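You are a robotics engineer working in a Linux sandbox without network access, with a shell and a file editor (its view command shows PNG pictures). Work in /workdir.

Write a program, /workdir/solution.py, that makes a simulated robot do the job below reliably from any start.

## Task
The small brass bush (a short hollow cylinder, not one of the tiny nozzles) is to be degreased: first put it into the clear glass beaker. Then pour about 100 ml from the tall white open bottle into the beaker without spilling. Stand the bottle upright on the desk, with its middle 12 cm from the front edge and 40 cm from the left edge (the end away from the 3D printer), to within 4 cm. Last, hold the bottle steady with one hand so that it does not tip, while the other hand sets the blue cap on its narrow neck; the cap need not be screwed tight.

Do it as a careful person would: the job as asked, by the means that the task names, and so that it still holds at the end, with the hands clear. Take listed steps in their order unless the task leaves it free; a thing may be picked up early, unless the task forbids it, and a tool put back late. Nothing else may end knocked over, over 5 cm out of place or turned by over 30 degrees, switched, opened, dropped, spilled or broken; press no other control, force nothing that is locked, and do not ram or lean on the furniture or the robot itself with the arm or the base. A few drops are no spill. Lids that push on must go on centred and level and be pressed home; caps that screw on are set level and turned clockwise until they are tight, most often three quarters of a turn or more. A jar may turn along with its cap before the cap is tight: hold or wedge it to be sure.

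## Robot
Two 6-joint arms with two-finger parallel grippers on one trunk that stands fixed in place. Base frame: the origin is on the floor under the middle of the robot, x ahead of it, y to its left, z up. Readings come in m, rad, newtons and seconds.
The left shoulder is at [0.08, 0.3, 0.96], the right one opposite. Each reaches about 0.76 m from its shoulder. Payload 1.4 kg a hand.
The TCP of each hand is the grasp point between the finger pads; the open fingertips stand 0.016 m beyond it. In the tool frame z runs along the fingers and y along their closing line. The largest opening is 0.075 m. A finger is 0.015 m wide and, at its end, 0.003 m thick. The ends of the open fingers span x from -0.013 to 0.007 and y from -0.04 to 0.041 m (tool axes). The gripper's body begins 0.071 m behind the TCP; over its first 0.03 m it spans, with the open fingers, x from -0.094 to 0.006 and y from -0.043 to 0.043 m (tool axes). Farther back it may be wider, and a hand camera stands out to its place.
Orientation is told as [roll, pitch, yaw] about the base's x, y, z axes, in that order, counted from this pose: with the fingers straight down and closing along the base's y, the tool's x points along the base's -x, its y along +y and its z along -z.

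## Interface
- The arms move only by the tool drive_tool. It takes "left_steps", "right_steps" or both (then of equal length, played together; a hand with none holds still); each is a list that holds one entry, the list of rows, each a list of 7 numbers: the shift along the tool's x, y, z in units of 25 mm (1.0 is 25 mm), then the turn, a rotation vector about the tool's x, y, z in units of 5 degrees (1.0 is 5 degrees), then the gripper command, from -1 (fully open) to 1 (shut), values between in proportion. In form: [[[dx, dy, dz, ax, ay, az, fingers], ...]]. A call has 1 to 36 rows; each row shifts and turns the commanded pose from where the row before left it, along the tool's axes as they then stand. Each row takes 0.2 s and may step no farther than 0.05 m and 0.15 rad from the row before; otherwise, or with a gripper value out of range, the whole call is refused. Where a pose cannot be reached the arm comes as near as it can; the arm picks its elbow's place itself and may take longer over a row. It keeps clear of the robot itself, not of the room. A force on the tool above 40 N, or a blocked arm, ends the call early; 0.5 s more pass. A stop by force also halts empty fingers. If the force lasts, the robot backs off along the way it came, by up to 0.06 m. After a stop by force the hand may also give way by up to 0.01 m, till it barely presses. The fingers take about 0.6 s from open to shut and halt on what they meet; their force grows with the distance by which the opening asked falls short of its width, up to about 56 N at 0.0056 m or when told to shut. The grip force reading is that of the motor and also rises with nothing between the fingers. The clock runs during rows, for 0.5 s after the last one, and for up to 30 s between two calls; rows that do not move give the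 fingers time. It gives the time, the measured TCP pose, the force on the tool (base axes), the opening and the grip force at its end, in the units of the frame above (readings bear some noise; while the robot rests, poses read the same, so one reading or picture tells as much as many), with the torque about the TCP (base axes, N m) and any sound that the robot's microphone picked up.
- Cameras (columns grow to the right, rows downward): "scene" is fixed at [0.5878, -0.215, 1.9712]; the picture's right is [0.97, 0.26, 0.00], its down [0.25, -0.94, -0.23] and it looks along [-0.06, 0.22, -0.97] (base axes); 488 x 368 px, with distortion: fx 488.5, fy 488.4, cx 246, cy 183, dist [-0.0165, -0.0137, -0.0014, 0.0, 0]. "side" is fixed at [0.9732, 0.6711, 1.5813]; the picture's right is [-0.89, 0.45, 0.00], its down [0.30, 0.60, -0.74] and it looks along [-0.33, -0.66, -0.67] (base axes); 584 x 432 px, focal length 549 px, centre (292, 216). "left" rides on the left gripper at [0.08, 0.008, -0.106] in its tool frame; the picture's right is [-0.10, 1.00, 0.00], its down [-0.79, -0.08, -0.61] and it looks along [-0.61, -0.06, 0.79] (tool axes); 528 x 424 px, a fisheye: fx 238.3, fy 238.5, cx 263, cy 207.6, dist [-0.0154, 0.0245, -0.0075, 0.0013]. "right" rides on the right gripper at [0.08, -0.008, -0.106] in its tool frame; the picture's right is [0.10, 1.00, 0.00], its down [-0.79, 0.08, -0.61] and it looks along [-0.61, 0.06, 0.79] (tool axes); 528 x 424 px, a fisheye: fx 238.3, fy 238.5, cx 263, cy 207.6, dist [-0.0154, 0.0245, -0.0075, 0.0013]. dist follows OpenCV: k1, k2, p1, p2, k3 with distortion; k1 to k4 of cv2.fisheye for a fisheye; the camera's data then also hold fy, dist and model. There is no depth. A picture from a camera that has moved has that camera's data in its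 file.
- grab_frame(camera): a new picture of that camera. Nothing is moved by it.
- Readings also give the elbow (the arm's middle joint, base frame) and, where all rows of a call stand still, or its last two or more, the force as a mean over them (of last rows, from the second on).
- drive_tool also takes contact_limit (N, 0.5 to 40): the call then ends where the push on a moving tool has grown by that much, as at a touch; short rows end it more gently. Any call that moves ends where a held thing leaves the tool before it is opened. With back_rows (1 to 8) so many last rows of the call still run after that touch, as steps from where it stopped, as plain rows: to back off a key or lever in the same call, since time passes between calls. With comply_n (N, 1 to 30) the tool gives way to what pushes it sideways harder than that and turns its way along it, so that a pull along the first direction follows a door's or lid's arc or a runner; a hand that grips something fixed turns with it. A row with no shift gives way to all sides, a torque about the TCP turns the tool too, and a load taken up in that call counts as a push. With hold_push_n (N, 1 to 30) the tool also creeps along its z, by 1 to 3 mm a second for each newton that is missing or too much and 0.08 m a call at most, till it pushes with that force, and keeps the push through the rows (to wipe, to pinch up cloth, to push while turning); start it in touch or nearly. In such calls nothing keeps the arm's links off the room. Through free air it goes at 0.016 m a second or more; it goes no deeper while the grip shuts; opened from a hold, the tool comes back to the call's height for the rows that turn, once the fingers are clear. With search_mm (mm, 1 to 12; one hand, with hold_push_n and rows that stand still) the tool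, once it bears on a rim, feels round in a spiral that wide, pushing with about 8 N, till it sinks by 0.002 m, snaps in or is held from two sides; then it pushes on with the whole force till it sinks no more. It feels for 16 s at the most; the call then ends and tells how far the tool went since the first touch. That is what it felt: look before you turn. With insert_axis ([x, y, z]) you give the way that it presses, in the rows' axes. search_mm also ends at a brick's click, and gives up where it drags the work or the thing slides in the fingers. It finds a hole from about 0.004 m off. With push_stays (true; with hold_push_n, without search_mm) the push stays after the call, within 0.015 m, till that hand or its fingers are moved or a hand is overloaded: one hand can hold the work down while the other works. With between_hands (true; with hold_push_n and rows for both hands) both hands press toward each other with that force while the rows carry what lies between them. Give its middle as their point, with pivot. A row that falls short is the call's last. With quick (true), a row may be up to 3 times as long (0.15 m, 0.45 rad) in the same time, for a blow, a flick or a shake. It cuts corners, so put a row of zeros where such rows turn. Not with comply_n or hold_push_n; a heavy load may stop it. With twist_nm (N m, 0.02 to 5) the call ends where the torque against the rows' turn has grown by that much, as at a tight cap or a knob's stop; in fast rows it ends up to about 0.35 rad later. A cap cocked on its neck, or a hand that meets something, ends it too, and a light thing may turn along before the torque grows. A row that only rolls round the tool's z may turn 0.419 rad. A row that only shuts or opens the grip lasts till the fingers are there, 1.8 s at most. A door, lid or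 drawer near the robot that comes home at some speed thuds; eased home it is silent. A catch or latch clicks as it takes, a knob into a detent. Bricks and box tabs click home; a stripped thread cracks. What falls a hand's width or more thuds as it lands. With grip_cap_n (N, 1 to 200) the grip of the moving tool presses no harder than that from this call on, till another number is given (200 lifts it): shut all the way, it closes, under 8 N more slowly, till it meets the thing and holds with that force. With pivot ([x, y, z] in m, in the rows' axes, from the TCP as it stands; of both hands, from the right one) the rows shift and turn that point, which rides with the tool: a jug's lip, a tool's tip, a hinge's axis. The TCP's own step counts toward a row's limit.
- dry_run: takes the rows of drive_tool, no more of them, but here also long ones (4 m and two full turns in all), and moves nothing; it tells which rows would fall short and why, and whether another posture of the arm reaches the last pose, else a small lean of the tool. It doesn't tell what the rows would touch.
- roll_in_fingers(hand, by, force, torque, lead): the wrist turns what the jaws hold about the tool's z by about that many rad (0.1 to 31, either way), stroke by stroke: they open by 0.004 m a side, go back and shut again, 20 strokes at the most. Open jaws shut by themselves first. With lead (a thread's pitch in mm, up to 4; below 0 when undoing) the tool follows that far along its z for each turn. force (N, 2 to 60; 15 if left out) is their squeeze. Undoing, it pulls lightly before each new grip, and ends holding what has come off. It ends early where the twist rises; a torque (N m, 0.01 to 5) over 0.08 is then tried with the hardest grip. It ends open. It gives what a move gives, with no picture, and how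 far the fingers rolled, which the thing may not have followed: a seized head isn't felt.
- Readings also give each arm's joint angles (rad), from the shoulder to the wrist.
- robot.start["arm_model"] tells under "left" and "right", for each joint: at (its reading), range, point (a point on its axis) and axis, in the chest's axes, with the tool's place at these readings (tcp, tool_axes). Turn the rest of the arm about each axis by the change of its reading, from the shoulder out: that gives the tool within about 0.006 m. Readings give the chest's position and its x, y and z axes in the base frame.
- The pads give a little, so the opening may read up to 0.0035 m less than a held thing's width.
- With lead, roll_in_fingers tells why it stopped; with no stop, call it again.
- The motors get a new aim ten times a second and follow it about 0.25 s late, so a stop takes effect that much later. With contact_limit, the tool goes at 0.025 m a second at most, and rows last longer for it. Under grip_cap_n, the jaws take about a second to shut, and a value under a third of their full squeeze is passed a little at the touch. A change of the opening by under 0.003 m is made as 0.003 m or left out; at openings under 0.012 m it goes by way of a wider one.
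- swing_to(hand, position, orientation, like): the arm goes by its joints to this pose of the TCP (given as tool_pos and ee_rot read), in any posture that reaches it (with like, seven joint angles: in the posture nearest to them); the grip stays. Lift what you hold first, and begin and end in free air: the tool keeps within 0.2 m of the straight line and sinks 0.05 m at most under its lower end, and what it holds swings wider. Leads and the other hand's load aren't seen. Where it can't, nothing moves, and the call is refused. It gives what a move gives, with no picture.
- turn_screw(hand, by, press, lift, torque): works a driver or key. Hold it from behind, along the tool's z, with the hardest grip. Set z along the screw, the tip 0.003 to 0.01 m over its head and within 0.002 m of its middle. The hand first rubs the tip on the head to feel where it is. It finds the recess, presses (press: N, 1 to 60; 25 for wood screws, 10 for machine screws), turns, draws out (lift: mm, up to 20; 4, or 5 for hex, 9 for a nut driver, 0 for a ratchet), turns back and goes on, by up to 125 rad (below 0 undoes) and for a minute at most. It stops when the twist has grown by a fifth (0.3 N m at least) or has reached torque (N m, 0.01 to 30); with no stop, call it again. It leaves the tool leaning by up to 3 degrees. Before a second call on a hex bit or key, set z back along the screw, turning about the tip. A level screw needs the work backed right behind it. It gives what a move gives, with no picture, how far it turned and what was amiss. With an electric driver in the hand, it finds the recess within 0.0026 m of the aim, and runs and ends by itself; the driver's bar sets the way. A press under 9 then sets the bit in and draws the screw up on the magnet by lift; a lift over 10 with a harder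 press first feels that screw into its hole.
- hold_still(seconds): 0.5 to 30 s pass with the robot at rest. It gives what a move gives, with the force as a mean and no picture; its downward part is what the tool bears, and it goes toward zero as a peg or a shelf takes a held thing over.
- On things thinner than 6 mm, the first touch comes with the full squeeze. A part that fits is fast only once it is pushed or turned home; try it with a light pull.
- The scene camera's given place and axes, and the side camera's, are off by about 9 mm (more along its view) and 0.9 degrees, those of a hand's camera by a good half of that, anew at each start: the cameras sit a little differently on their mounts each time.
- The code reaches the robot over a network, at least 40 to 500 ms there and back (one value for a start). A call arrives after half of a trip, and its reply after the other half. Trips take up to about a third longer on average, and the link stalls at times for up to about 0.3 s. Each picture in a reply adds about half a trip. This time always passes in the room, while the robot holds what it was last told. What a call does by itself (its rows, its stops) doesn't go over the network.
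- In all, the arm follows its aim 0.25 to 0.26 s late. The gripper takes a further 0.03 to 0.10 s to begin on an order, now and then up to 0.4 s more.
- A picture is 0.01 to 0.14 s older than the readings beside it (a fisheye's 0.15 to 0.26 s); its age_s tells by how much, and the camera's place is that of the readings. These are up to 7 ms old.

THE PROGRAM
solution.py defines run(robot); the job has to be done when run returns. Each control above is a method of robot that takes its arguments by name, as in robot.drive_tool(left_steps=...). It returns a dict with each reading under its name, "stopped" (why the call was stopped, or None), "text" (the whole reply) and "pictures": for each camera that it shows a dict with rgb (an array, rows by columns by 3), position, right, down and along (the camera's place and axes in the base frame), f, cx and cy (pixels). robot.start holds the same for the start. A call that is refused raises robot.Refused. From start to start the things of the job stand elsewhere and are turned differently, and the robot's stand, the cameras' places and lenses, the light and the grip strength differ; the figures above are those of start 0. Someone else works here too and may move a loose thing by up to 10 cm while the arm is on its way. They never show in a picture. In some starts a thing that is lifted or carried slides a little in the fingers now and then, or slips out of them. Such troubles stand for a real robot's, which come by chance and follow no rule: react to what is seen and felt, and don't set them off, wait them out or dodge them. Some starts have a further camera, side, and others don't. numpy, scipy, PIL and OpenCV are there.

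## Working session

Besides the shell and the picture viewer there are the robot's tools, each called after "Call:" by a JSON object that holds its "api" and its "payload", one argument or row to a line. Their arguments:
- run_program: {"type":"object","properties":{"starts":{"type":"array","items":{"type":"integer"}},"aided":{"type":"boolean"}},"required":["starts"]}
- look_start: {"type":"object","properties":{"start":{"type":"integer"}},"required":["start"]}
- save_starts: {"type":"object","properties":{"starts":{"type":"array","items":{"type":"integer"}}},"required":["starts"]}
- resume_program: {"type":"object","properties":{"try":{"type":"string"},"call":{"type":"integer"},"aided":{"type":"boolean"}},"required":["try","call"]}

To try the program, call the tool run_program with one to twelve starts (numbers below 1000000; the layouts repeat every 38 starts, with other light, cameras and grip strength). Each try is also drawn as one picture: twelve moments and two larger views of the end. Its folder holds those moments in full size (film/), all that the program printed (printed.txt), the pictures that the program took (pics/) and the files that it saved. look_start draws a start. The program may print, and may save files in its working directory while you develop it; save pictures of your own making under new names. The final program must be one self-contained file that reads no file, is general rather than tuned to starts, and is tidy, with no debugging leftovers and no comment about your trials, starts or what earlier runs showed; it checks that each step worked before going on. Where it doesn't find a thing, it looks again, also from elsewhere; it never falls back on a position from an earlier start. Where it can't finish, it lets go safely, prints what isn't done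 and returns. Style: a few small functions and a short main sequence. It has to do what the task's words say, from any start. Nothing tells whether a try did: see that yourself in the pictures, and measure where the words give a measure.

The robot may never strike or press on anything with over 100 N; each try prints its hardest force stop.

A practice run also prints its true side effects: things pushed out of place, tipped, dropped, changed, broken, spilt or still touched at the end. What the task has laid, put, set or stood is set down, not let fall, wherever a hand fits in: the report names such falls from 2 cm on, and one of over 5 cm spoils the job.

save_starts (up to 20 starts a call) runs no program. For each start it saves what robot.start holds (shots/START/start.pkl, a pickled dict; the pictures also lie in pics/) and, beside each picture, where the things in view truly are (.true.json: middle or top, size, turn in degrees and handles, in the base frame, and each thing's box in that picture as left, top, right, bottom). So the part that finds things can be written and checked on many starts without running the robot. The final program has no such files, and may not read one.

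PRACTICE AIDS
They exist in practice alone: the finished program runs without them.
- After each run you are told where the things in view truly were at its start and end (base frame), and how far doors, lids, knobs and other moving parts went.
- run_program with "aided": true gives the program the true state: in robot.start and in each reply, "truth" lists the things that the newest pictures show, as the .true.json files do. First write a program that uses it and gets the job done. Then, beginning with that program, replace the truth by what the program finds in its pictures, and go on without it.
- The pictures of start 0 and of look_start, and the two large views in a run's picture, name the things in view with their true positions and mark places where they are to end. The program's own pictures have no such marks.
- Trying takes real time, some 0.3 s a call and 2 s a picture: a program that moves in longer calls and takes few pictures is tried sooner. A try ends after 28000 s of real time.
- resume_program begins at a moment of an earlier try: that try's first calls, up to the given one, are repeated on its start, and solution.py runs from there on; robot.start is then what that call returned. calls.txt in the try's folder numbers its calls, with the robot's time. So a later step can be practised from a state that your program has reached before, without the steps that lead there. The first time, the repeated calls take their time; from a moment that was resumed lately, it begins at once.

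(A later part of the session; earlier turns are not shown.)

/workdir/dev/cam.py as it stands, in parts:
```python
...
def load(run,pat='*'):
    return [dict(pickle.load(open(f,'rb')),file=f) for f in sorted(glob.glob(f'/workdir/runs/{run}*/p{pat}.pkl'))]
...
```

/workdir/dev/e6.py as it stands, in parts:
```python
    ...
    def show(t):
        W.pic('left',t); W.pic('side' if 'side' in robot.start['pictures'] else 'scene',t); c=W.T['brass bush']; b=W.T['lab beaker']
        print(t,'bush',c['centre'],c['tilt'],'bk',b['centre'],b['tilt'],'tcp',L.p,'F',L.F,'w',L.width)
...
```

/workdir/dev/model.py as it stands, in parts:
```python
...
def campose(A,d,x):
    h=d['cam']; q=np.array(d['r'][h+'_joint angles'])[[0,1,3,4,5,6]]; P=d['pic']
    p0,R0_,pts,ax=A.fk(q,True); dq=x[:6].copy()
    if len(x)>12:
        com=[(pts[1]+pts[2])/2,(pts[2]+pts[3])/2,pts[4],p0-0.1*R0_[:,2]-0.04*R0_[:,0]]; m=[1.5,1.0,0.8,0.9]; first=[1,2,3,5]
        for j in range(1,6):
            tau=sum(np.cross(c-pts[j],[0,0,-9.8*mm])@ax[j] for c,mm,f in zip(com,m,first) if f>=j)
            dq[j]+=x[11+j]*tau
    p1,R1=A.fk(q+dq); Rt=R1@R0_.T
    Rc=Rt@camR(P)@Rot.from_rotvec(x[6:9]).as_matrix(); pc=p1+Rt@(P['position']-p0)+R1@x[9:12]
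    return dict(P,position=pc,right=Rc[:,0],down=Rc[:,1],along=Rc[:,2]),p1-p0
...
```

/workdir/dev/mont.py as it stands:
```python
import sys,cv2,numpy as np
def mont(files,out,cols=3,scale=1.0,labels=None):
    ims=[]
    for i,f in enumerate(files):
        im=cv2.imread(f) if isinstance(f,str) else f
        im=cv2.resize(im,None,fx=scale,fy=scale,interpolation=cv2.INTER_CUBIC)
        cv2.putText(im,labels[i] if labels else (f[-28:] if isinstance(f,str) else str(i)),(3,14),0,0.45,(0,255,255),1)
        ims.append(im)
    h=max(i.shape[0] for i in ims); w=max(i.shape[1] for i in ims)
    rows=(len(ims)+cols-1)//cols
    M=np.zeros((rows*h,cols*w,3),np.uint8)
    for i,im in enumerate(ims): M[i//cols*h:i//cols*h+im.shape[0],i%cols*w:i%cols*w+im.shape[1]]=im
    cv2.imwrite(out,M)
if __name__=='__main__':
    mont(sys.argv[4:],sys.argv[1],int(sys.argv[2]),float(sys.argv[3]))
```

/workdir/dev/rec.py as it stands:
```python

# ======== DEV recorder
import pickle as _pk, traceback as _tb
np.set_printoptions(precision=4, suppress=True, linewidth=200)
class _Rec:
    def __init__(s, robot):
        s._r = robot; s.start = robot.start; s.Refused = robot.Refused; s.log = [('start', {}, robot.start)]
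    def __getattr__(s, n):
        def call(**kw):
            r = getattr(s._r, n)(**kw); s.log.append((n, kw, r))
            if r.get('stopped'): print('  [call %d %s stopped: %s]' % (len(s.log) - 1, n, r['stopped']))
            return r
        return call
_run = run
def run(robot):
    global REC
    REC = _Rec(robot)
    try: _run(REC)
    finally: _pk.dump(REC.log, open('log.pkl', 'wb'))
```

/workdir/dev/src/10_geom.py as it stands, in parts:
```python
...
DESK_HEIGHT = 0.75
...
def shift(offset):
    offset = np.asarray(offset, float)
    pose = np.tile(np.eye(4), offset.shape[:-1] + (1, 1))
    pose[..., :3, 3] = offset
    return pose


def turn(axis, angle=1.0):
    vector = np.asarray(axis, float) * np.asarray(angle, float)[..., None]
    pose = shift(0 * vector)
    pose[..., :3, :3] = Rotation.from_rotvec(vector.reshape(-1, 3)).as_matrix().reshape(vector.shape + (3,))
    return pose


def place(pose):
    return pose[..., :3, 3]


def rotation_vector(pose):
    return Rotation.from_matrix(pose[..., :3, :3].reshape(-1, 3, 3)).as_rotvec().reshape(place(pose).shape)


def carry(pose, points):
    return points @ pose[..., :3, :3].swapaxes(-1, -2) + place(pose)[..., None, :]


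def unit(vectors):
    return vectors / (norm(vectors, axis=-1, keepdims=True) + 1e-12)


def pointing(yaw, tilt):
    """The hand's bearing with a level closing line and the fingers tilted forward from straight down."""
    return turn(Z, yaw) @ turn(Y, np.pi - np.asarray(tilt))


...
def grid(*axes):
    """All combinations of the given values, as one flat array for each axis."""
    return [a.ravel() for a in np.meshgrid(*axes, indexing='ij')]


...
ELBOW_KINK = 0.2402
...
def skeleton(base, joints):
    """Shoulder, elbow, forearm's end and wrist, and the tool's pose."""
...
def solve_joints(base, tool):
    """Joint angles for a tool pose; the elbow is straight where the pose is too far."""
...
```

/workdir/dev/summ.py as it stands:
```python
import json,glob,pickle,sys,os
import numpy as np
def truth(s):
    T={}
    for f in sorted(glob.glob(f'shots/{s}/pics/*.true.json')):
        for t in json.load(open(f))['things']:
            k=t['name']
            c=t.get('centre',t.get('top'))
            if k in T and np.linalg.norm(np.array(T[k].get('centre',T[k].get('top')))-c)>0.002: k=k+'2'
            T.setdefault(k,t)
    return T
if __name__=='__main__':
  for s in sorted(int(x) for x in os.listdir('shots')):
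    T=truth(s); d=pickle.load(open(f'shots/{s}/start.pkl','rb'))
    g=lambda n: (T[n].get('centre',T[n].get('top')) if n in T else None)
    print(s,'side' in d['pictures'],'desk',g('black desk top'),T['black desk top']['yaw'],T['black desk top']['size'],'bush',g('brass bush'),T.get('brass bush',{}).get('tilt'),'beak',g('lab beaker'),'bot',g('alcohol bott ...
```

View /workdir/v/a.png

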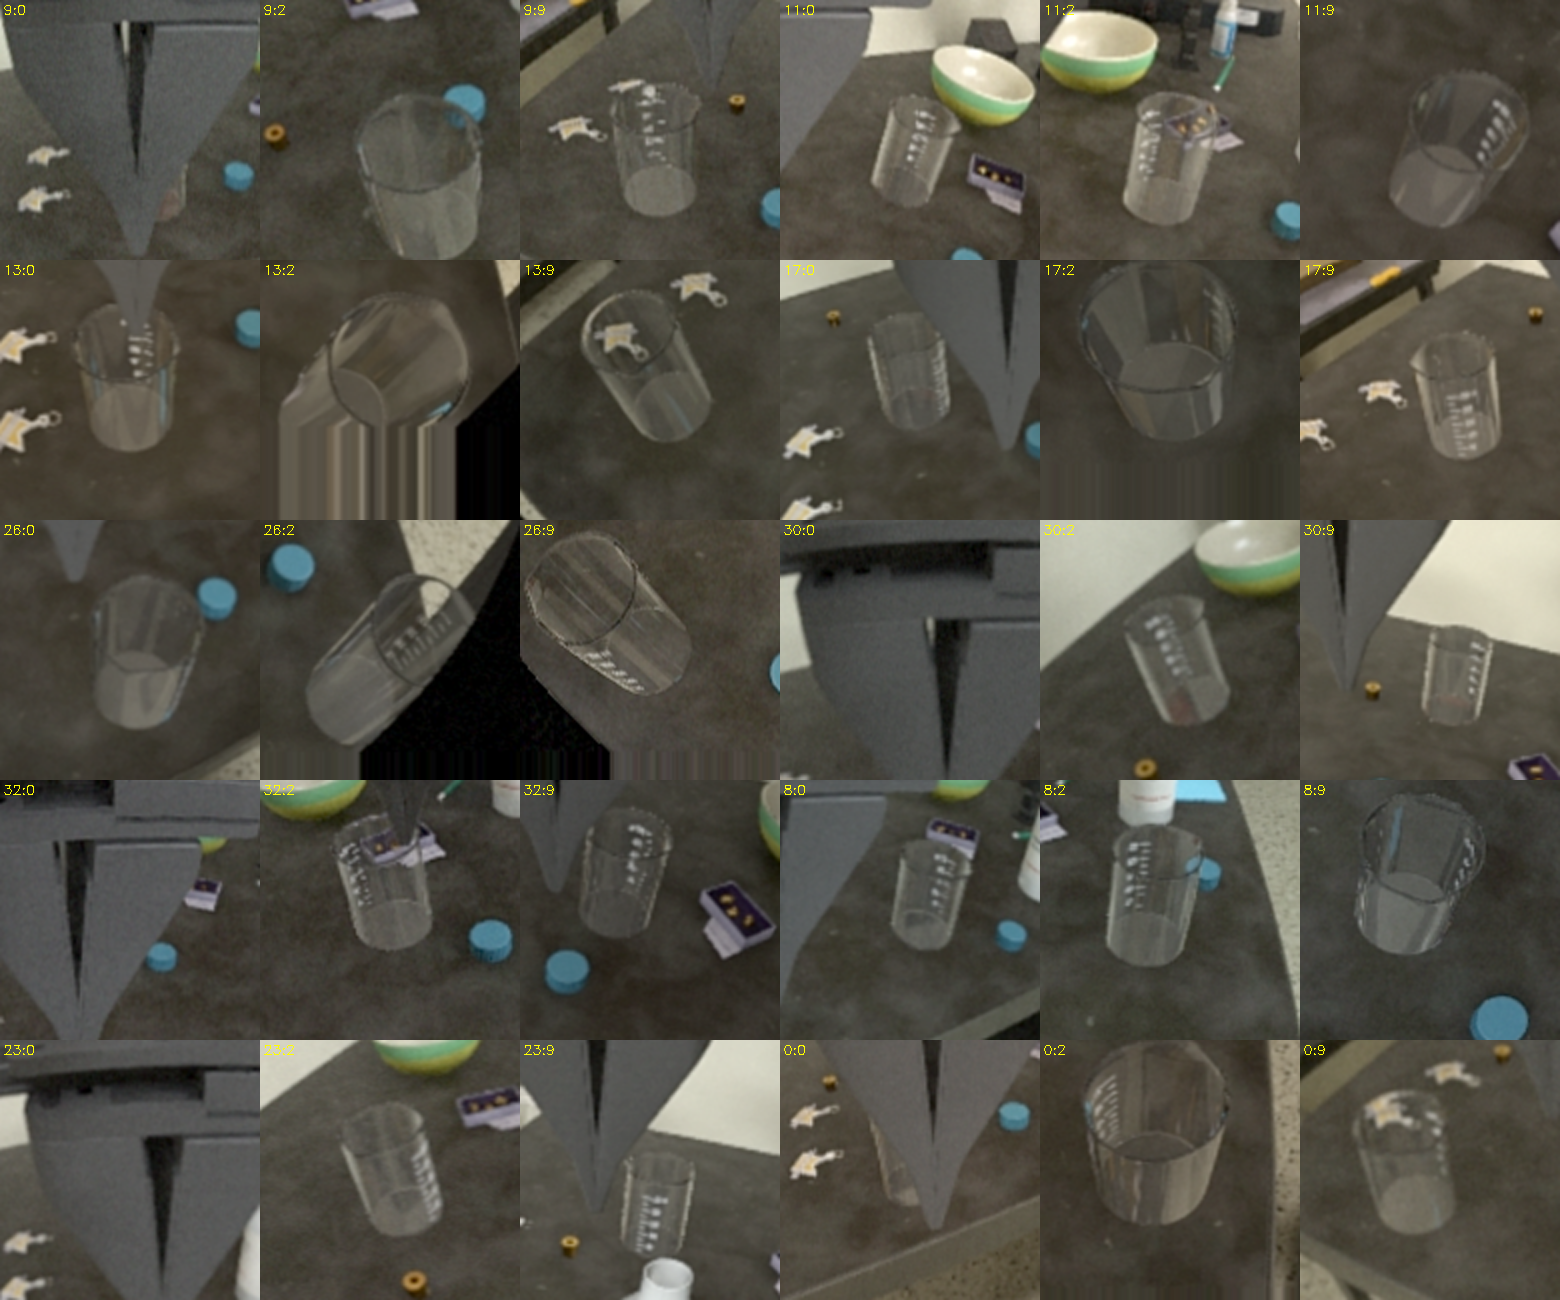

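```bash
cd /workdir && cat > dev/src/20_see.py <<'E'

# ---------------------------------------------------------------- shapes

@dataclass(eq=False)
class Thing:
    """A solid of revolution. Its own frame has the origin under its middle and z up its axis."""
    name: str
    profile: tuple        # (radius, height) from the foot to the top
    tint: tuple           # the mix of log red, green and blue in which it outshines the desk
    contrast: float       # by about how much at the least

    @property
    def radius(self):
        return self.profile[0][0]

    @property
    def height(self):
        return self.profile[-1][1]


GREY = (1 / 3, 1 / 3, 1 / 3)
BUSH = Thing('brass bush', ((0.008, 0), (0.008, 0.016)), (1, 0, -1), 0.6)
BEAKER = Thing('beaker', ((0.035, 0), (0.035, 0.095)), GREY, 0.15)
BOTTLE = Thing('bottle', ((0.033, 0), (0.033, 0.110), (0.0135, 0.137), (0.0135, 0.155)), GREY, 0.8)
CAP = Thing('cap', ((0.0165, 0), (0.0165, 0.016)), (-1, 0, 1), 0.6)


def outline(thing, eye, detail=6):
    """Points round a thing's silhouette as seen from eye, both in its own frame."""
    radius, height = np.array(thing.profile, float).T
    away, above = norm(eye[..., :2], axis=-1, keepdims=True), eye[..., 2:]
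    flare = np.diff(radius) / np.diff(height)
    grazing = np.arccos(np.clip((radius[1:] + flare * (above - height[1:])) / away, -1, 1))
    grazing = np.concatenate([np.pi * (above < 0), grazing, np.pi * (above > height[-1])], -1)
    knots = 2 * len(radius)
    blend = np.maximum(0, 1 - abs(np.arange((knots - 1) * detail + 1)[:, None] / detail - np.arange(knots)))
    blend = np.concatenate([blend, blend[-2::-1]])
    angle = np.repeat(grazing, 2, -1)[..., 1:-1] @ blend.T
    angle[..., len(blend) // 2 + 1:] *= -1
    angle += np.arctan2(eye[..., 1:2], eye[..., :1])
    radius, height = blend @ np.repeat(radius, 2), blend @ np.repeat(height, 2)
    return np.stack([radius * np.cos(angle), radius * np.sin(angle), height + 0 * angle], -1)


# Cross-sections along the tool's z: (z, least x, most x, thickness). A finger's start at its pad.
FINGER = ((0.016, -0.011, 0.006, 0.003), (0.0, -0.022, 0.006, 0.009), (-0.02, -0.04, 0.006, 0.019),
          (-0.03, -0.06, 0.006, 0.025), (-0.042, -0.097, 0.006, 0.031), (-0.06, -0.097, 0.006, 0.031))
PALM = ((-0.06, -0.097, 0.008, 0.045), (-0.085, -0.097, 0.008, 0.045))
MOTOR = ((-0.085, -0.074, -0.014, 0.03), (-0.17, -0.074, -0.014, 0.03))
FINGERTIP = np.array([0.003, 0.0015, 0.016])


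def hand_parts(opening):
    """The corners of each cross-section of the two fingers, the palm and the motor."""
    def sections(rows, inner, sign):
        return np.array([[(x, sign * y, z) for x, y in ((back, inner(t)), (front, inner(t)), (front, outer), (back, outer))]
                         for z, back, front, t in rows for outer in [max(inner(t), 0) + t]])
    return ([sections(FINGER, lambda t: opening / 2, sign) for sign in (1, -1)]
            + [sections(rows, lambda t: -t, 1) for rows in (PALM, MOTOR)])


# ---------------------------------------------------------------- pictures

class View:
    """A picture from a hand's camera, with the joint readings that go with it."""

    def __init__(self, arm, picture, opening):
        self.arm, self.opening = arm, opening
        self.joints = solve_joints(arm.base, camera_pose(picture) @ inv(arm.mount))
        self.focal = np.array([picture['f'], picture['fy']])
        self.centre = np.array([picture['cx'], picture['cy']])
        angle = np.linspace(0, 1.3, 300)
        self.lens = angle, angle * np.polyval([*picture['dist'][::-1], 1], angle ** 2)
        self.rgb = cv2.GaussianBlur(picture['rgb'].astype(np.float32), (0, 0), 0.6)
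        self.logs = np.log(self.rgb + 6)
        self.free = self.unhidden()
        self.lines = self.straight_edges()

    @property
    def camera(self):
        return camera_model(self.arm.base, self.joints, self.arm.mount, self.arm.errors)

    def pixels(self, points):
        """Where points of the camera's frame show."""
        off_axis = np.hypot(points[..., 0], points[..., 1]) + 1e-9
        bent = np.interp(np.arctan2(off_axis, points[..., 2]), *self.lens)
        return points[..., :2] * (bent / off_axis)[..., None] * self.focal + self.centre

    def rays(self, pixels):
        flat = (pixels - self.centre) / self.focal
        angle = np.interp(norm(flat, axis=-1, keepdims=True), *self.lens[::-1])
        return np.concatenate([unit(flat) * np.sin(angle), np.cos(angle)], -1)

    def project(self, points):
        return self.pixels(carry(inv(self.camera), points))

    def unhidden(self):
        """1 where the picture shows the room, 0 on the own hand and outside the lens."""
        free = np.zeros(self.rgb.shape[:2], np.float32)
        cv2.circle(free, self.centre.astype(int).tolist(), int(1.08 * self.focal[0]), 1, -1)
        to_camera = inv(mount_model(self.arm.mount, self.arm.errors))
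        for part in hand_parts(self.opening):
            for pair in zip(part, part[1:]):
                corners = np.concatenate(pair)
                points = (corners[:, None] + corners).reshape(-1, 3) / 2
                cv2.fillConvexPoly(free, cv2.convexHull(self.pixels(carry(to_camera, points)).astype(np.int32)), 0)
        return cv2.erode(free, np.ones((9, 9)), borderValue=0)

    def straight_edges(self):
        """For each straight edge: the normal of its plane, the ray to its middle, its angular error."""
        grey = (16 * np.sqrt(self.rgb.mean(-1))).clip(0, 255).astype(np.uint8)
        ends = cv2.createLineSegmentDetector(cv2.LSD_REFINE_STD, 1.0, 0.6, 1.0).detect(grey)[0]
        ends = np.zeros((0, 2, 2)) if ends is None else ends.reshape(-1, 2, 2)
        length = norm(ends[:, 0] - ends[:, 1], axis=-1)
        keep = (length > 14) & (sample(self.free, ends).min(-1) > 0.5)
        rays = self.rays(ends[keep])
        return unit(np.cross(rays[:, 0], rays[:, 1])), unit(rays.sum(1)), 0.005 + 0.35 / length[keep]


def camera_pose(picture):
    axes = np.array([picture['right'], picture['down'], picture['along']]).T
    return shift(picture['position']) @ turn(Rotation.from_matrix(axes).as_rotvec())


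def sample(image, pixels):
    flat = np.float32(pixels).reshape(-1, 2)
    sheet = np.resize(flat, (len(flat) // 1024 + 1, 1024, 2))
    values = cv2.remap(image, sheet, None, cv2.INTER_LINEAR).reshape(-1, *image.shape[2:])
    return values[:len(flat)].reshape(pixels.shape[:-1] + image.shape[2:])


def pieces(pixels):
    """Middles, outward normals and lengths of the pieces of an outline in the picture."""
    step = np.diff(pixels, axis=-2)
    return pixels[..., 1:, :] - step / 2, unit(step[..., ::-1] * [-1, 1]), norm(step, axis=-1)


def silhouette(view, thing, pose, detail):
    to_camera = inv(view.camera) @ pose
    points = outline(thing, place(inv(to_camera)), detail)
    return points, *pieces(view.pixels(carry(to_camera, points)))


def match(views, thing, poses, width):
    """How well the thing stands out at each pose, from -1 to 1; hidden outline counts for nothing."""
    total, seen = 0, 0
    for view in views:
        _, middle, normal, length = silhouette(view, thing, poses, 4)
        weight = sample(view.free, middle) * length / length.sum(-1, keepdims=True)
        shade = cv2.GaussianBlur(view.logs @ np.float32(thing.tint), (0, 0), width / 3)
        step = sample(shade, middle - width * normal) - sample(shade, middle + width * normal)
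        total = total + (weight * np.clip(step / thing.contrast, -1, 1)).sum(-1)
        seen = seen + weight.sum(-1)
    return total / np.maximum(seen, 0.7 * np.sqrt(len(views)))


def search(views, thing, low, high, width=2.0):
    """The best place on the desk between two corners, and its match."""
    for step in (0.005, 0.0015):
        x, y = grid(*[np.arange(a, b + step, step) for a, b in zip(low, high)])
        feet = np.stack([x, y, np.full_like(x, DESK_HEIGHT)], -1)
        scores = np.concatenate([match(views, thing, shift(part), width)
                                 for part in np.array_split(feet, len(feet) // 4000 + 1)])
        best = feet[scores.argmax()]
        low, high = best[:2] - 0.006, best[:2] + 0.006
    return best, scores.max()


def trace(view, thing, pose, span):
    """Looks across the expected outline for the real one.

    Gives outline points in the thing's frame, the planes through the lens that they
    are seen in, and the share of the outline that each stands for.
    """
    points, middle, normal, length = silhouette(view, thing, pose, 10)
    across = np.arange(-span - 1, span + 1.01, 0.25)
    comb = middle[:, None] + across[:, None] * normal[:, None]
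    colour, shade = sample(view.rgb, comb), sample(view.logs, comb) @ thing.tint
    rise = (shade[:, :-8] - shade[:, 8:]) / thing.contrast
    strength = norm(colour[:, :-8] - colour[:, 8:], axis=-1) * np.clip(rise, 0, 1)
    peak = (strength * np.exp(-0.5 * (across[4:-4] / span) ** 2)).argmax(1)
    rows = np.arange(len(peak))
    near = np.maximum(strength - 0.7 * strength[rows, peak, None], 0) * (abs(np.arange(strength.shape[1]) - peak[:, None]) < 6)
    edge = middle + (near @ across[4:-4] / (near.sum(1) + 1e-9))[:, None] * normal
    good = (rise[rows, peak] > 0.3) & (sample(view.free, edge) > 0.5) & (length > 0.05)
    planes = unit(np.cross(view.rays(edge), view.rays(edge + normal[:, ::-1] * [-1, 1])))
    return ((points[1:] + points[:-1]) / 2)[good], planes[good], (length / length.sum())[good]


def soften(errors, scale=1.0):
    """Residuals whose squares grow only slowly for outliers."""
    return np.sign(errors) * scale * np.sqrt(np.log1p((errors / scale) ** 2))


def off_plane(points, planes):
    """How far points of the camera's frame lie from their planes, in about pixels."""
    return 240 * (unit(points) * planes).sum(-1)


def measure(views, thing, pose, slack, lean=1e-4, spans=(5, 3, 2)):
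    """Fits a thing's pose to its outlines. Gives the pose, the traces and the share of outline that fits."""
    middle = shift(Z * thing.height / 2)
    lenses = [inv(view.camera) for view in views]
    prior = np.r_[np.broadcast_to(slack, 3), lean, lean]

    def moved(change):
        return shift(change[:3]) @ pose @ middle @ turn([*change[3:], 0]) @ inv(middle)

    def misses(change):
        return np.concatenate([off_plane(carry(lens @ moved(change), points), planes)
                               for lens, (points, planes, _) in zip(lenses, traces)])

    change = np.zeros(5)
    for span in spans:
        traces = [trace(view, thing, moved(change), span) for view in views]
        shares = np.concatenate([share for _, _, share in traces])
        change = least_squares(lambda c: np.r_[soften(misses(c), span / 4) * 10 * np.sqrt(shares), c / prior],
                               change, x_scale=prior, method='lm').x
    return moved(change), traces, shares[abs(misses(change)) < 1].sum() / len(views)


def fingertips(view):
    """The fingertips that stand out against a light wall, as (point of the tool, ray) pairs."""
    found = []
    to_camera = inv(mount_model(view.arm.mount, view.arm.errors))
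    for sign in (1, -1) if view.opening > 0.03 else (0,):
        tip = (FINGERTIP + Y * view.opening / 2) * [1, sign, 1]
        pixel, root = view.pixels(carry(to_camera, np.array([tip, tip + [0, sign * 0.004, -0.02]])))
        outward = unit(pixel - root)
        along, across = np.mgrid[-30:22:0.25, -24:24:0.25]
        window = pixel + along[..., None] * outward + across[..., None] * outward[::-1] * [-1, 1]
        grey = sample(view.rgb.mean(-1), window)
        dark, light = np.percentile(grey[:40], 5), np.median(grey[-60:])
        _, labels, stats, _ = cv2.connectedComponentsWithStats(np.uint8(grey < (dark + light) / 2))
        if light < 1.6 * dark or len(stats) < 2:
            continue
        finger = labels == 1 + stats[1:, cv2.CC_STAT_AREA].argmax()
        end = finger & (along > along[finger].max() - 3)
        if along[end].max() < 20 and np.ptp(across[end]) < 10:
            found.append((tip, view.rays(window[end].mean(0) + outward)))
    return found


# ---------------------------------------------------------------- calibration

# An arm's errors: six joint offsets, the sag of three joints, the camera's turn and shift on its mount.
USUAL_ERRORS = np.r_[radians([1, 2.5, 4, 4, 1.5, 1.5]), radians([0.7, 1, 1]), radians([0.4] * 3), 0.003, 0.003, 0.005]
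LEVERS = np.array([[1, 0, 0], [0.7, 1, 0], [0.3, 0.4, 1]])


def joint_errors(joints, errors):
    sag = np.sin(np.cumsum(joints[..., 1:4], -1) - [0, ELBOW_KINK, 0]) @ LEVERS * errors[..., 6:9]
    return errors[..., :6] + sag @ np.eye(6)[1:4]


def mount_model(mount, errors):
    return mount @ shift(errors[..., 12:]) @ turn(errors[..., 9:12])


def camera_model(base, joints, mount, errors):
    return skeleton(base, joints + joint_errors(joints, errors))[1] @ mount_model(mount, errors)


def stack(groups, widths):
    """Joins the groups' arrays column by column, with a first column that tells each row's group."""
    columns = [np.concatenate([np.zeros((0, w)), *[np.reshape(g[i], (-1, w)) for g in groups]])
               for i, w in enumerate(widths)]
    return np.repeat(np.arange(len(groups)), [len(g[0]) for g in groups]).astype(int), *columns


def calibrate(arms, views, sightings, scales=(1,)):
    """Fits the arms' errors and the things' places to all that was seen.

    A sighting is (view, spot, trace); a spot is the foot of a thing, which is updated in place.
    """
    spots = list({id(spot): spot for _, spot, _ in sightings}.values())
    arm_of = [arms.index(view.arm) for view in views]
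    bases = np.array([view.arm.base for view in views])[:, None]
    joints, mounts = np.array([view.joints for view in views]), np.array([view.arm.mount for view in views])
    line_view, normals, middles, spread = stack([view.lines for view in views], (3, 3, 1))
    which, points, planes, shares = stack([seen for _, _, seen in sightings], (3, 3, 1))
    edge_view = np.array([views.index(view) for view, _, _ in sightings], int)[which]
    edge_spot = np.array([[id(s) for s in spots].index(id(spot)) for _, spot, _ in sightings], int)[which]
    tip_arm, tips, tip_rays = stack([([t for t, _ in arm.tips], [r for _, r in arm.tips]) for arm in arms], (3, 3))
    start = np.concatenate([arm.errors for arm in arms] + [spot[:2] for spot in spots])
    count = len(arms) * len(USUAL_ERRORS)

    def residuals(values, scale):
        errors, feet = values[:count].reshape(len(arms), -1), values[count:].reshape(-1, 2)
        cameras = camera_model(bases, joints, mounts, errors[arm_of])
        axes = cameras[line_view, :3, :3]
        askew = np.einsum('nij,nj->ni', axes, normals) / np.sqrt(1.05 - np.einsum('nij,nj->ni', axes, middles) ** 2)
        askew = np.take_along_axis(askew, abs(askew).argmin(1)[:, None], 1) / spread
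        in_room = points + np.c_[feet, np.full(len(feet), DESK_HEIGHT)][edge_spot]
        missed = off_plane(carry(inv(cameras)[edge_view], in_room[:, None])[:, 0], planes)
        lenses = inv(mount_model(np.array([arm.mount for arm in arms]), errors))
        return np.r_[0.5 * scale * np.tanh(askew[:, 0] / scale),
                     soften(missed, scale ** 2) * 5 * np.sqrt(shares[:, 0]),
                     800 * (unit(carry(lenses[tip_arm], tips[:, None])[:, 0]) - tip_rays).ravel(),
                     (errors / USUAL_ERRORS).ravel(), (values - start)[count:] / 0.1]

    values = start
    for scale in scales:
        values = least_squares(residuals, values, args=(1.5 * scale,), x_scale=0.01, method='lm', ftol=1e-4).x
    for arm, errors in zip(arms, values[:count].reshape(len(arms), -1)):
        arm.errors = errors
    for spot, foot in zip(spots, values[count:].reshape(-1, 2)):
        spot[:2] = foot

E
cat > dev/off.py <<'E'
# offline helpers: load program parts and logs
import sys,pickle,glob,os,time
os.chdir('/workdir'); sys.path.insert(0,'dev')
_src=''.join(open(f).read() for f in sorted(glob.glob('dev/src/*.py')))
open('v/_all.py','w').write(_src); exec(compile(_src,'v/_all.py','exec'))
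from mont import mont
from summ import truth
np.set_printoptions(formatter={'float':lambda x:'%5.1f'%x},linewidth=220)
NAMES={BUSH:'brass bush',BEAKER:'lab beaker',BOTTLE:'alcohol bottle',CAP:'alcohol bottle cap'}
def tfoot(s,th): return np.r_[truth(s%38)[NAMES[th]]['centre'][:2],.75]
def gam(im,g=0.7): return (255*(np.clip(im,0,255)/255.)**g).astype(np.uint8)[...,::-1].copy()
class FakeArm:
    def __init__(s,name,st):
        s.name=name; s.base=np.array([.06,.3 if name=='left' else -.3,.96]); s.errors=np.zeros(15); s.tips=[]
        T=shift(st[name+'_tool_pos'])@turn(Rotation.from_euler('xyz',st[name+'_ee_rot']).as_rotvec())@turn(Y,np.pi)
        s.mount=inv(T)@camera_pose(st['pictures'][name])
def loadviews(run):
    log=pickle.load(open(glob.glob(f'runs/{run}/log.pkl')[0],'rb')); st=log[0][2]
    arms={h:FakeArm(h,st) for h in('left','right')}; V=[]; last=st
    for n,k,r in log:
        if n=='grab_frame': h=k['camera']; V.append(View(arms[h],r['pictures'][h],last[h+'_grip_width']))
        elif 'left_tool_pos' in r: last=r
    return list(arms.values()),V
def draw(v,items=(),mask=True,z=2):
    im=cv2.resize(gam(v.rgb),None,fx=z,fy=z,interpolation=cv2.INTER_CUBIC)
    if mask:
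        c,_=cv2.findContours(np.uint8(v.free>.5),cv2.RETR_LIST,cv2.CHAIN_APPROX_SIMPLE); cv2.polylines(im,[x*z for x in c],True,(255,0,255))
    for th,pose in items:
        for u in silhouette(v,th,pose,8)[1]: cv2.circle(im,np.round((u+.5)*z-.5).astype(int).tolist(),0,(0,0,255))
    return im[::-1,::-1].copy()
E
cat > dev/t.py <<'E'
from off import *
ims=[]
for s in (9,11,13,17,26,30,32,8,23,0):
    arms,V=loadviews(f'009_start{s}')
    t=time.time(); calibrate(arms,[V[i] for i in (0,1,2,3,8,9,10,11)],[],(8,4,2,1))
    e=[a.errors.copy() for a in arms]; t=time.time()-t
    for a in arms: a.errors*=0
    calibrate(arms,V,[],(8,4,2,1))
    f=lambda e:np.degrees([e[0],e[1:4].sum()+e[6:9]@[1.3,1.2,.5],e[4],e[5]])
    print(s,'%.1fs'%t,f(e[0]),f(arms[0].errors),'|',f(e[1]),f(arms[1].errors),[len(fingertips(V[i])) for i in(3,4,11,12)],[len(v.lines[0]) for v in V[:4]])
    if s in(9,26): ims+=[draw(V[i],[(th,shift(tfoot(s,th))) for th in NAMES],z=1) for i in(1,3,4)]
mont(ims,'v/a.png',3,1.0)
E
python3 dev/t.py
```

```text
9 0.4s [  2.8  -5.4  -0.0  -4.2] [  0.5  -4.9  -0.7  -6.4] | [ -0.2  -3.5   0.2   0.3] [ -0.2  -3.4   0.2   0.3] [1, 2, 1, 1] [142, 162, 52, 114]
11 0.4s [  1.0  -0.6   2.5  -2.6] [  0.7  -0.5   2.5  -2.8] | [  0.2  -4.2   1.0  -0.7] [  0.1  -4.1   0.9  -0.9] [1, 2, 1, 1] [133, 143, 62, 98]
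13 0.3s [  0.3   0.1  -0.1  -1.4] [ -0.0   0.3  -0.2  -1.7] | [  0.1   0.3   0.8  -1.0] [  0.1   0.5   0.8  -1.1] [1, 2, 1, 1] [151, 145, 80, 105]
17 0.3s [ -0.1   1.5   0.3   0.5] [ -0.0   1.6   0.2   0.5] | [  0.5  -2.7  -1.0  -3.7] [  0.0  -2.7  -1.1  -4.2] [1, 2, 1, 2] [150, 146, 101, 131]
26 0.4s [  0.5  -0.5  -1.0  -1.7] [  0.0  -0.3  -1.1  -2.1] | [ -0.3   4.5   1.0  -0.2] [  0.1   4.4   1.2   0.0] [1, 2, 1, 2] [158, 141, 71, 94]
30 0.3s [  0.4  -2.5  -1.0  -1.3] [  0.0  -2.3  -1.1  -1.7] | [  0.1  -4.0  -1.2  -4.2] [ -0.4  -3.8  -1.2  -4.7] [1, 2, 1, 1] [131, 151, 77, 109]
32 0.3s [ -0.5   2.3  -3.1   1.2] [ -0.7   2.3  -3.2   1.1] | [ -0.8   5.4  -0.2   1.9] [ -0.3   5.4  -0.1   2.2] [0, 1, 0, 0] [134, 146, 58, 108]
8 0.4s [  0.8   2.5  -1.0  -2.0] [ -0.1   2.8  -1.2  -3.0] | [  0.3   4.8  -0.1  -2.9] [  0.2   4.7  -0.1  -3.1] [0, 1, 0, 1] [132, 152, 67, 104]
23 0.3s [  0.4  -0.5   1.4  -1.8] [  0.6  -0.5   1.4  -1.7] | [  0.2  -3.9   2.2  -0.6] [  0.4  -3.8   2.3  -0.4] [1, 2, 1, 2] [125, 151, 67, 135]
0 0.4s [ -0.4   2.5  -1.6   0.9] [ -0.5   2.7  -1.7   0.7] | [ -0.5   1.6   0.5   0.4] [ -0.4   1.7   0.5   0.5] [0, 1, 0, 0] [126, 155, 84, 138]
```

View /workdir/v/a.png

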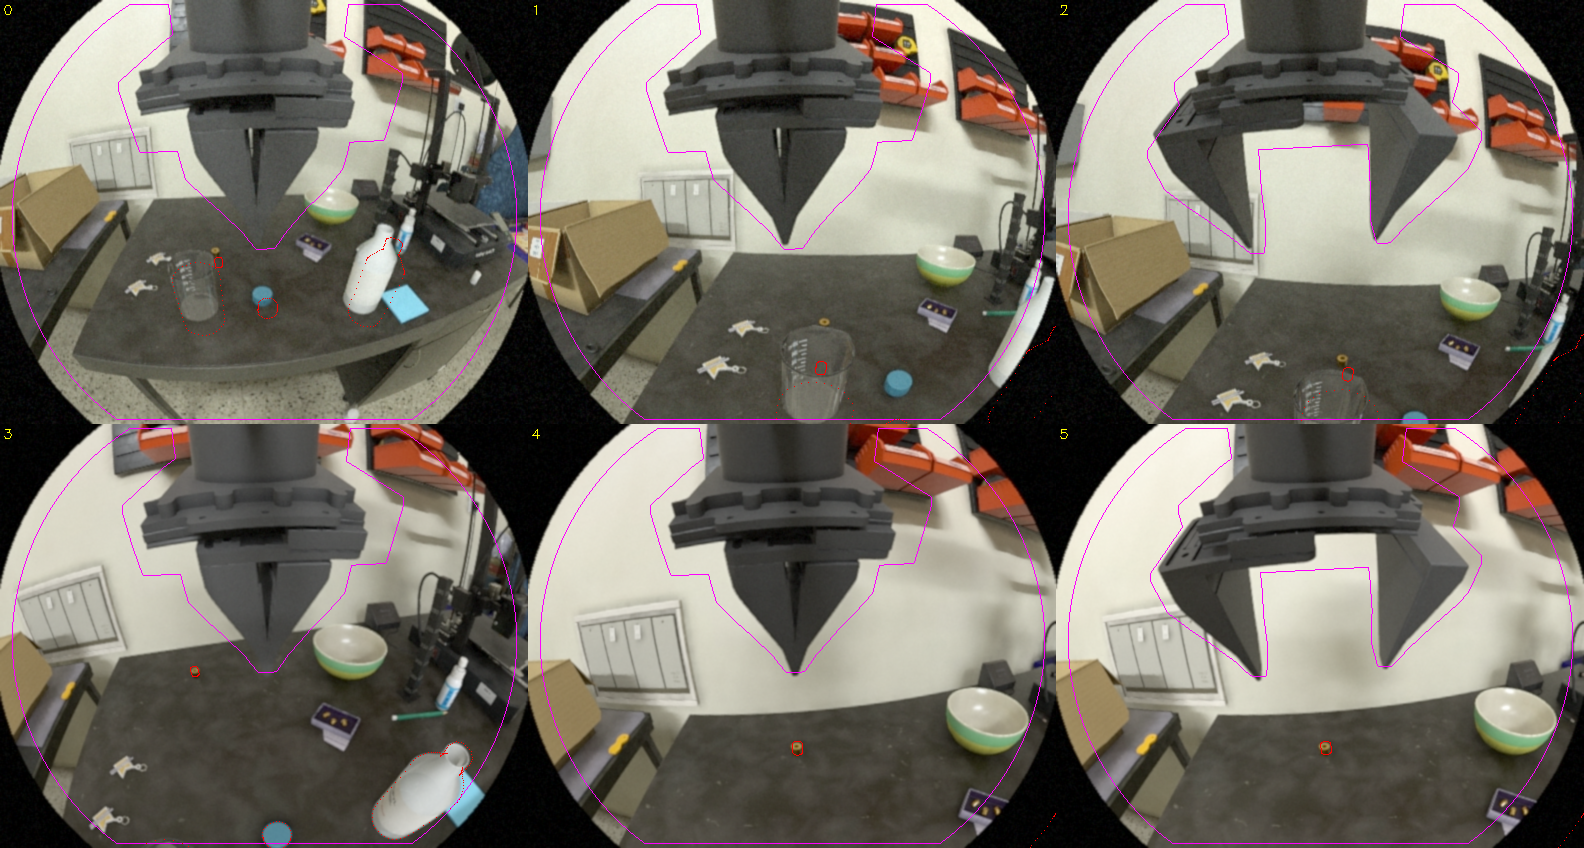

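```bash
cd /workdir && cat > dev/t.py <<'E'
from off import *
np.set_printoptions(formatter={'float':lambda x:'%6.3f'%x},linewidth=220)
log=pickle.load(open('runs/009_start9/log.pkl','rb'))
for i,(n,k,r) in enumerate(log[9:20]):
    if n=='grab_frame': P=r['pictures']['left']; print(i+9,n,P['position'],P['along'],P['age_s'])
    else: print(i+9,n,r['time'],r['left_tool_pos'],r['left_ee_rot'],r['left_joint angles'],[l for l in r['text'].split('\n') if not l.startswith(('left_','right_','time','chest'))])
arms,V=loadviews('009_start9')
for v in V[2:5]: print(v.joints, place(v.camera), v.camera[:3,2])
E
python3 dev/t.py | cut -c1-420
```

```text
9 drive_tool 11.8 [0.5352, 0.1408, 0.9659] [-0.031, -0.408, -1.201] [0.276, 1.044, 0.0, 0.291, 1.576, 1.227, -0.894] ["left joints allow a turn about the tool's z of: [1.047, 0.0]"]
10 hold_still 12.9 [0.5404, 0.1398, 0.9706] [-0.005, -0.427, -1.211] [0.276, 1.042, 0.0, 0.279, 1.562, 1.227, -0.892] []
11 grab_frame [ 0.507  0.251  1.034] [ 0.249 -0.848 -0.467] 0.2
12 drive_tool 16.0 [0.5519, 0.1196, 0.9954] [-0.016, -0.681, 0.0] [0.4, 0.571, 0.0, 1.126, 0.799, 1.803, 0.316] ["left joints allow a turn about the tool's z of: [2.443, -1.745]"]
13 hold_still 17.1 [0.5495, 0.1206, 0.9925] [-0.009, -0.669, -0.005] [0.4, 0.571, 0.0, 1.131, 0.808, 1.803, 0.316] []
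14 grab_frame [ 0.421  0.129  1.026] [ 0.967 -0.071 -0.243] 0.197
15 drive_tool 18.6 [0.5521, 0.1197, 0.9986] [-0.015, -0.682, 0.005] [0.4, 0.571, 0.0, 1.112, 0.812, 1.808, 0.319] ["left joints allow a turn about the tool's z of: [2.443, -1.745]"]
16 drive_tool 19.4 [0.5521, 0.1197, 0.9986] [-0.015, -0.682, 0.005] [0.4, 0.571, 0.0, 1.112, 0.812, 1.808, 0.319] ["left joints allow a turn about the tool's z of: [2.443, -1.745]"]
17 hold_still 20.5 [0.5521, 0.1196, 0.9986] [-0.015, -0.682, 0.005] [0.4, 0.571, 0.0, 1.112, 0.812, 1.808, 0.319] []
18 grab_frame [ 0.423  0.128  1.031] [ 0.971 -0.068 -0.230] 0.182
19 drive_tool 22.2 [0.658, 0.1284, 0.9677] [-0.002, -0.961, -0.255] [0.284, 0.742, 0.0, 1.122, 0.318, 1.592, 0.016] ["left joints allow a turn about the tool's z of: [2.094, -2.094]"]
[-0.274  1.060  0.240  1.582  0.345  0.893] [ 0.507  0.251  1.034] [ 0.249 -0.848 -0.467]
[-0.400  0.568  1.134  0.807 -0.233 -0.316] [ 0.421  0.129  1.026] [ 0.967 -0.071 -0.243]
[-0.402  0.569  1.113  0.813 -0.238 -0.321] [ 0.423  0.128  1.031] [ 0.971 -0.068 -0.230]
```

```bash
cd /workdir && cat >> dev/off.py <<'E'
def manh(v):
    n,mid,sig=v.lines; R=v.camera[:3,:3]; n=n@R.T; mid=mid@R.T; best=np.zeros(3)
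    for step,k in((0.025,6),(0.008,3),(0.002,3)):
        G=best+step*np.stack(grid(*[np.arange(-k,k+1)]*3),-1); Rs=turn(G)[:,:3,:3]
        e=(np.abs(np.einsum('kij,nj->kni',Rs,n))/np.sqrt(1.05-np.einsum('kij,nj->kni',Rs,mid)**2)).min(2)
        sc=(np.exp(-0.5*e**2/(sig**2+(step/2)**2))/sig).sum(1); best=G[sc.argmax()]
    return best
E
cat > dev/t.py <<'E'
from off import *
np.set_printoptions(formatter={'float':lambda x:'%4.1f'%x},linewidth=220)
for s in (9,11,13,17,26,30,32,8,23,0):
    arms,V=loadviews(f'009_start{s}')
    calibrate(arms,V,[],(8,4,2,1))
    E=[]
    for v in V:
        a=v.joints[0]; E.append(np.degrees(turn(Z,-a)[:3,:3]@manh(v)))
    E=np.array(E); print(s,'pitch',E[:,1],'other',np.abs(E[:,[0,2]]).max(1))
E
python3 dev/t.py | cut -c1-420
```

```text
9 pitch [-0.2 -0.1 -3.4  4.0 -0.7  0.1  0.2  0.2 -0.2 -0.2  0.0 -0.1  0.0 -0.0  0.2  0.1] other [ 0.1  0.4  0.2  0.2  0.3  0.5  0.3  0.2  0.0  0.1  0.1  0.1  0.0  0.2  0.2  0.2]
11 pitch [-0.3  0.1  0.1 -0.0 -0.1  0.1 -0.2  0.2 -0.3  0.1  1.4 -0.2 -0.1  0.1  0.0  0.1] other [ 0.5  0.2  0.4  0.2  0.0  0.5  0.3  0.4  0.1  0.3  1.5  0.0  0.1  0.1  0.1  0.2]
13 pitch [-0.0 -0.0  0.3 -0.1 -0.2  0.7  0.2  0.1 -0.2 -0.0 -0.2 -0.1  0.0  0.0 -0.0  0.2] other [ 0.2  0.2  0.3  0.2  0.2  0.4  0.3  0.1  0.2  0.2  0.3  0.2  0.2  0.1  0.2  0.2]
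17 pitch [-0.2  0.1 -0.7 -0.0  0.0  0.3  0.6  0.1 -0.1  0.1  0.0  0.1  0.1 -0.2  0.2  0.2] other [ 0.1  0.1  0.4  0.2  0.0  0.2  0.2  0.1  0.2  0.2  0.1  0.1  0.2  0.3  0.5  0.3]
26 pitch [-0.3  0.1 -0.3 -0.0  0.0  1.0  0.2  0.1 -0.1  0.3  0.0  0.3  0.2  0.2 -0.2 -3.2] other [ 0.1  0.3  0.3  0.3  0.2  1.0  0.7  0.3  0.4  0.5  0.1  0.0  0.0  0.1  0.5  0.4]
30 pitch [-0.0  0.1 -0.2  0.1  0.6  0.2 -0.2 -0.1 -0.2  0.0 -0.0  0.0 -0.1  0.0  0.2  0.2] other [ 0.1  0.3  0.1  0.2  0.6  0.7  0.4  0.2  0.3  0.0  0.1  0.2  0.1  0.1  0.3  0.5]
32 pitch [-0.2  0.2 -1.4 -0.2  0.0  0.1 -0.0  0.1  0.0  0.1  0.1  0.1  0.1  0.1 -0.3 -0.5] other [ 0.2  0.1  0.4  0.1  0.5  0.2  0.2  0.3  0.3  0.1  0.0  0.1  0.3  0.1  0.6  0.0]
8 pitch [-0.1 -0.1 -0.9  0.1  0.1  0.3  0.0  0.1 -0.1  0.2  0.2  0.2  0.1  0.0 -0.3 -4.5] other [ 0.1  0.2  0.5  0.1  0.1  0.3  0.3  0.1  0.3  0.1  0.2  0.2  0.2  0.2  0.3  0.3]
23 pitch [-0.2  0.1 -0.3 -0.1  0.1 -0.1  0.2  0.0 -0.1 -0.0  0.1 -0.1 -0.1  0.1 -0.0  0.0] other [ 0.2  0.1  0.1  0.2  0.1  0.5  0.1  0.3  0.2  0.2  0.1  0.2  0.2  0.1  0.2  0.3]
0 pitch [-0.2  0.1 -0.3  0.1 -0.2  0.0  0.0  0.3 -0.1  0.0 -0.1 -0.2 -0.2  0.0  0.0  0.3] other [ 0.1  0.1  0.3  0.1  0.2  0.2  0.0  0.1  0.3  0.2  0.3  0.1  0.2  0.3  0.1  0.2]
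```

```bash
cd /workdir
cat > dev/e8.py <<'E'
def run(robot):
    r=robot.start
    def pose(h): return shift(r[h+'_tool_pos'])@turn(Rotation.from_euler('xyz',r[h+'_ee_rot']).as_rotvec())@turn(Y,np.pi)
    def go(h,b,g=1):
        nonlocal r
        base=np.array([.06,.3 if h=='left' else -.3,.96]); a=solve_joints(base,pose(h))
        if b.ndim==2: b=solve_joints(base,b)
        for n in range(1,99):
            P=skeleton(base,a+(b-a)*np.linspace(0,1,n+1)[:,None])[1]; d=inv(P[:-1])@P[1:]
            if norm(place(d),axis=1).max()<.04 and norm(rotation_vector(d),axis=1).max()<.13: break
        rows=np.c_[place(d)/.025,rotation_vector(d)/radians(5),np.full(n,g)].tolist()
        r=robot.drive_tool(**{h+'_steps':[rows]})
    def look(h):
        nonlocal r
        r=robot.hold_still(seconds=0.5); robot.grab_frame(camera=h)
    P=lambda x,y,z,yaw,t:shift([x,y,z])@pointing(radians(yaw),radians(t))
    for h in('right','left'): go(h,shift([-.06,0,.12])@pose(h)@turn(Y,-.2),1)
    h='left'
    for s in [(.28,.2,.99,-20,10),(.42,.02,.99,-10,20),(.53,.14,.97,-70,28),(.55,.12,.99,0,38)]: go(h,P(*s),1); look(h)
    for b in (50,35,25,18,12,7,3,12,25,3,50):
        q1=radians(88-b/2); q=np.array([-.2,q1,ELBOW_KINK+radians(b),radians(115)-q1-ELBOW_KINK-radians(b),0,0])
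        go(h,q); look(h); go(h,pose(h)); look(h); go(h,q); look(h)
    go(h,P(.55,.12,.99,0,38)); look(h)
E
cat dev/src/10_geom.py dev/e8.py dev/rec.py > solution.py && python3 -m py_compile solution.py
```

```text
(no output)
```

Call:
{"api": "run_program", "payload": {
  "starts": [9],
  "aided": true
}}

```text
start 9: the program ran to its end; ended at 95 s after 116 calls; force stops 0; side effects: none; picture: runs/010_start9/film.png
truly, at the start (base frame, m): brass bush middle [0.711, 0.064, 0.758], turned 97.0 degrees; lab beaker middle [0.569, 0.089, 0.797], turned 125.0 degrees; alcohol bottle middle [0.541, -0.195, 0.827], turned 69.0 degrees; black desk top top [0.75, -0.08, 0.75], turned -90.0 degrees; alcohol bottle cap middle [0.578, -0.02, 0.758], turned -90.0 degrees; sticky note middle [0.512, -0.284, 0.754], its own corners [[0.471, -0.25, 0.753], [0.477, -0.325, 0.753], [0.552, -0.319, 0.754], [0.546, -0.244, 0.754]], 100% lying open; sticky note pad middle [0.511, -0.285, 0.751], turned -85.0 degrees; rubber grommet middle [0.58, 0.423, 0.753], turned 0.0 degrees; pennant key tag middle [0.608, 0.208, 0.753], turned -137.0 degrees; spray cap middle [0.506, -0.528, 0.764], turned -90.0 degrees; spray button middle [0.678, -0.39, 0.858], slid to -0.0 (shut 0.0, open 0.004); spray bottle middle [0.678, -0.39, 0.798], turned -142.0 degrees; pencil middle [0.677, -0.324, 0.754], turned -108.0 degrees; printed test tower middle [0.736, -0.338, 0.871], turned -82.0 degrees; pennant key tag middle [0.7, 0.187, 0.753], turned -142.0 degrees; nozzle packet middle [0.718, -0.152, 0.757], turned -140.0 degrees
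truly, at the end (base frame, m): brass bush middle [0.711, 0.064, 0.758], turned 97.0 degrees; lab beaker middle [0.569, 0.089, 0.797], turned 125.0 degrees; alcohol bottle middle [0.541, -0.195, 0.827], turned 69.0 degrees; black desk top top [0.75, -0.08, 0.75], turned -90.0 degrees; alcohol bottle cap middle [0.578, -0.02, 0.758], turned -90.0 degrees; pennant key tag middle [0.608, 0.208, 0.753], turned -137.0 degrees; pennant key tag middle [0.7, 0.187, 0.753], turned -142.0 degrees; sticky note middle [0.512, -0.284, 0.754], its own corners [[0.471, -0.25, 0.753], [0.477, -0.325, 0.753], [0.552, -0.319, 0.754], [0.546, -0.244, 0.754]], 100% lying open; sticky note pad middle [0.511, -0.285, 0.751], turned -85.0 degrees; spray cap middle [0.506, -0.528, 0.764], turned -90.0 degrees; spray button middle [0.678, -0.39, 0.858], slid to -0.0 (shut 0.0, open 0.004); rubber grommet middle [0.58, 0.423, 0.753], turned 0.0 degrees; nozzle packet middle [0.718, -0.152, 0.757], turned -140.0 degrees; brass nozzle middle [0.716, -0.172, 0.757], turned -115.0 degrees; spray bottle middle [0.678, -0.39, 0.798], turned -142.0 degrees; pencil middle [0.677, -0.324, 0.754], turned -108.0 degrees
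truly, parts that move: spray button slides from 0 (shut) to 4 (open) mm: -0 at the start, -0 to -0 on the way, -0 at the end; taped box flap turns from 0 (shut) to 255 (open) degrees: 238 at the start, 238 to 238 on the way, 238 at the end; right box flap turns from 0 (shut) to 255 (open) degrees: 246 at the start, 246 to 246 on the way, 246 at the end
  [call 105 drive_tool stopped: stopped in row 2 (left hand): the arm was blocked; the commanded pose is now the measured one]
  [call 108 drive_tool stopped: stopped in row 1 (left hand): the arm was blocked; the commanded pose is now the measured one]
```

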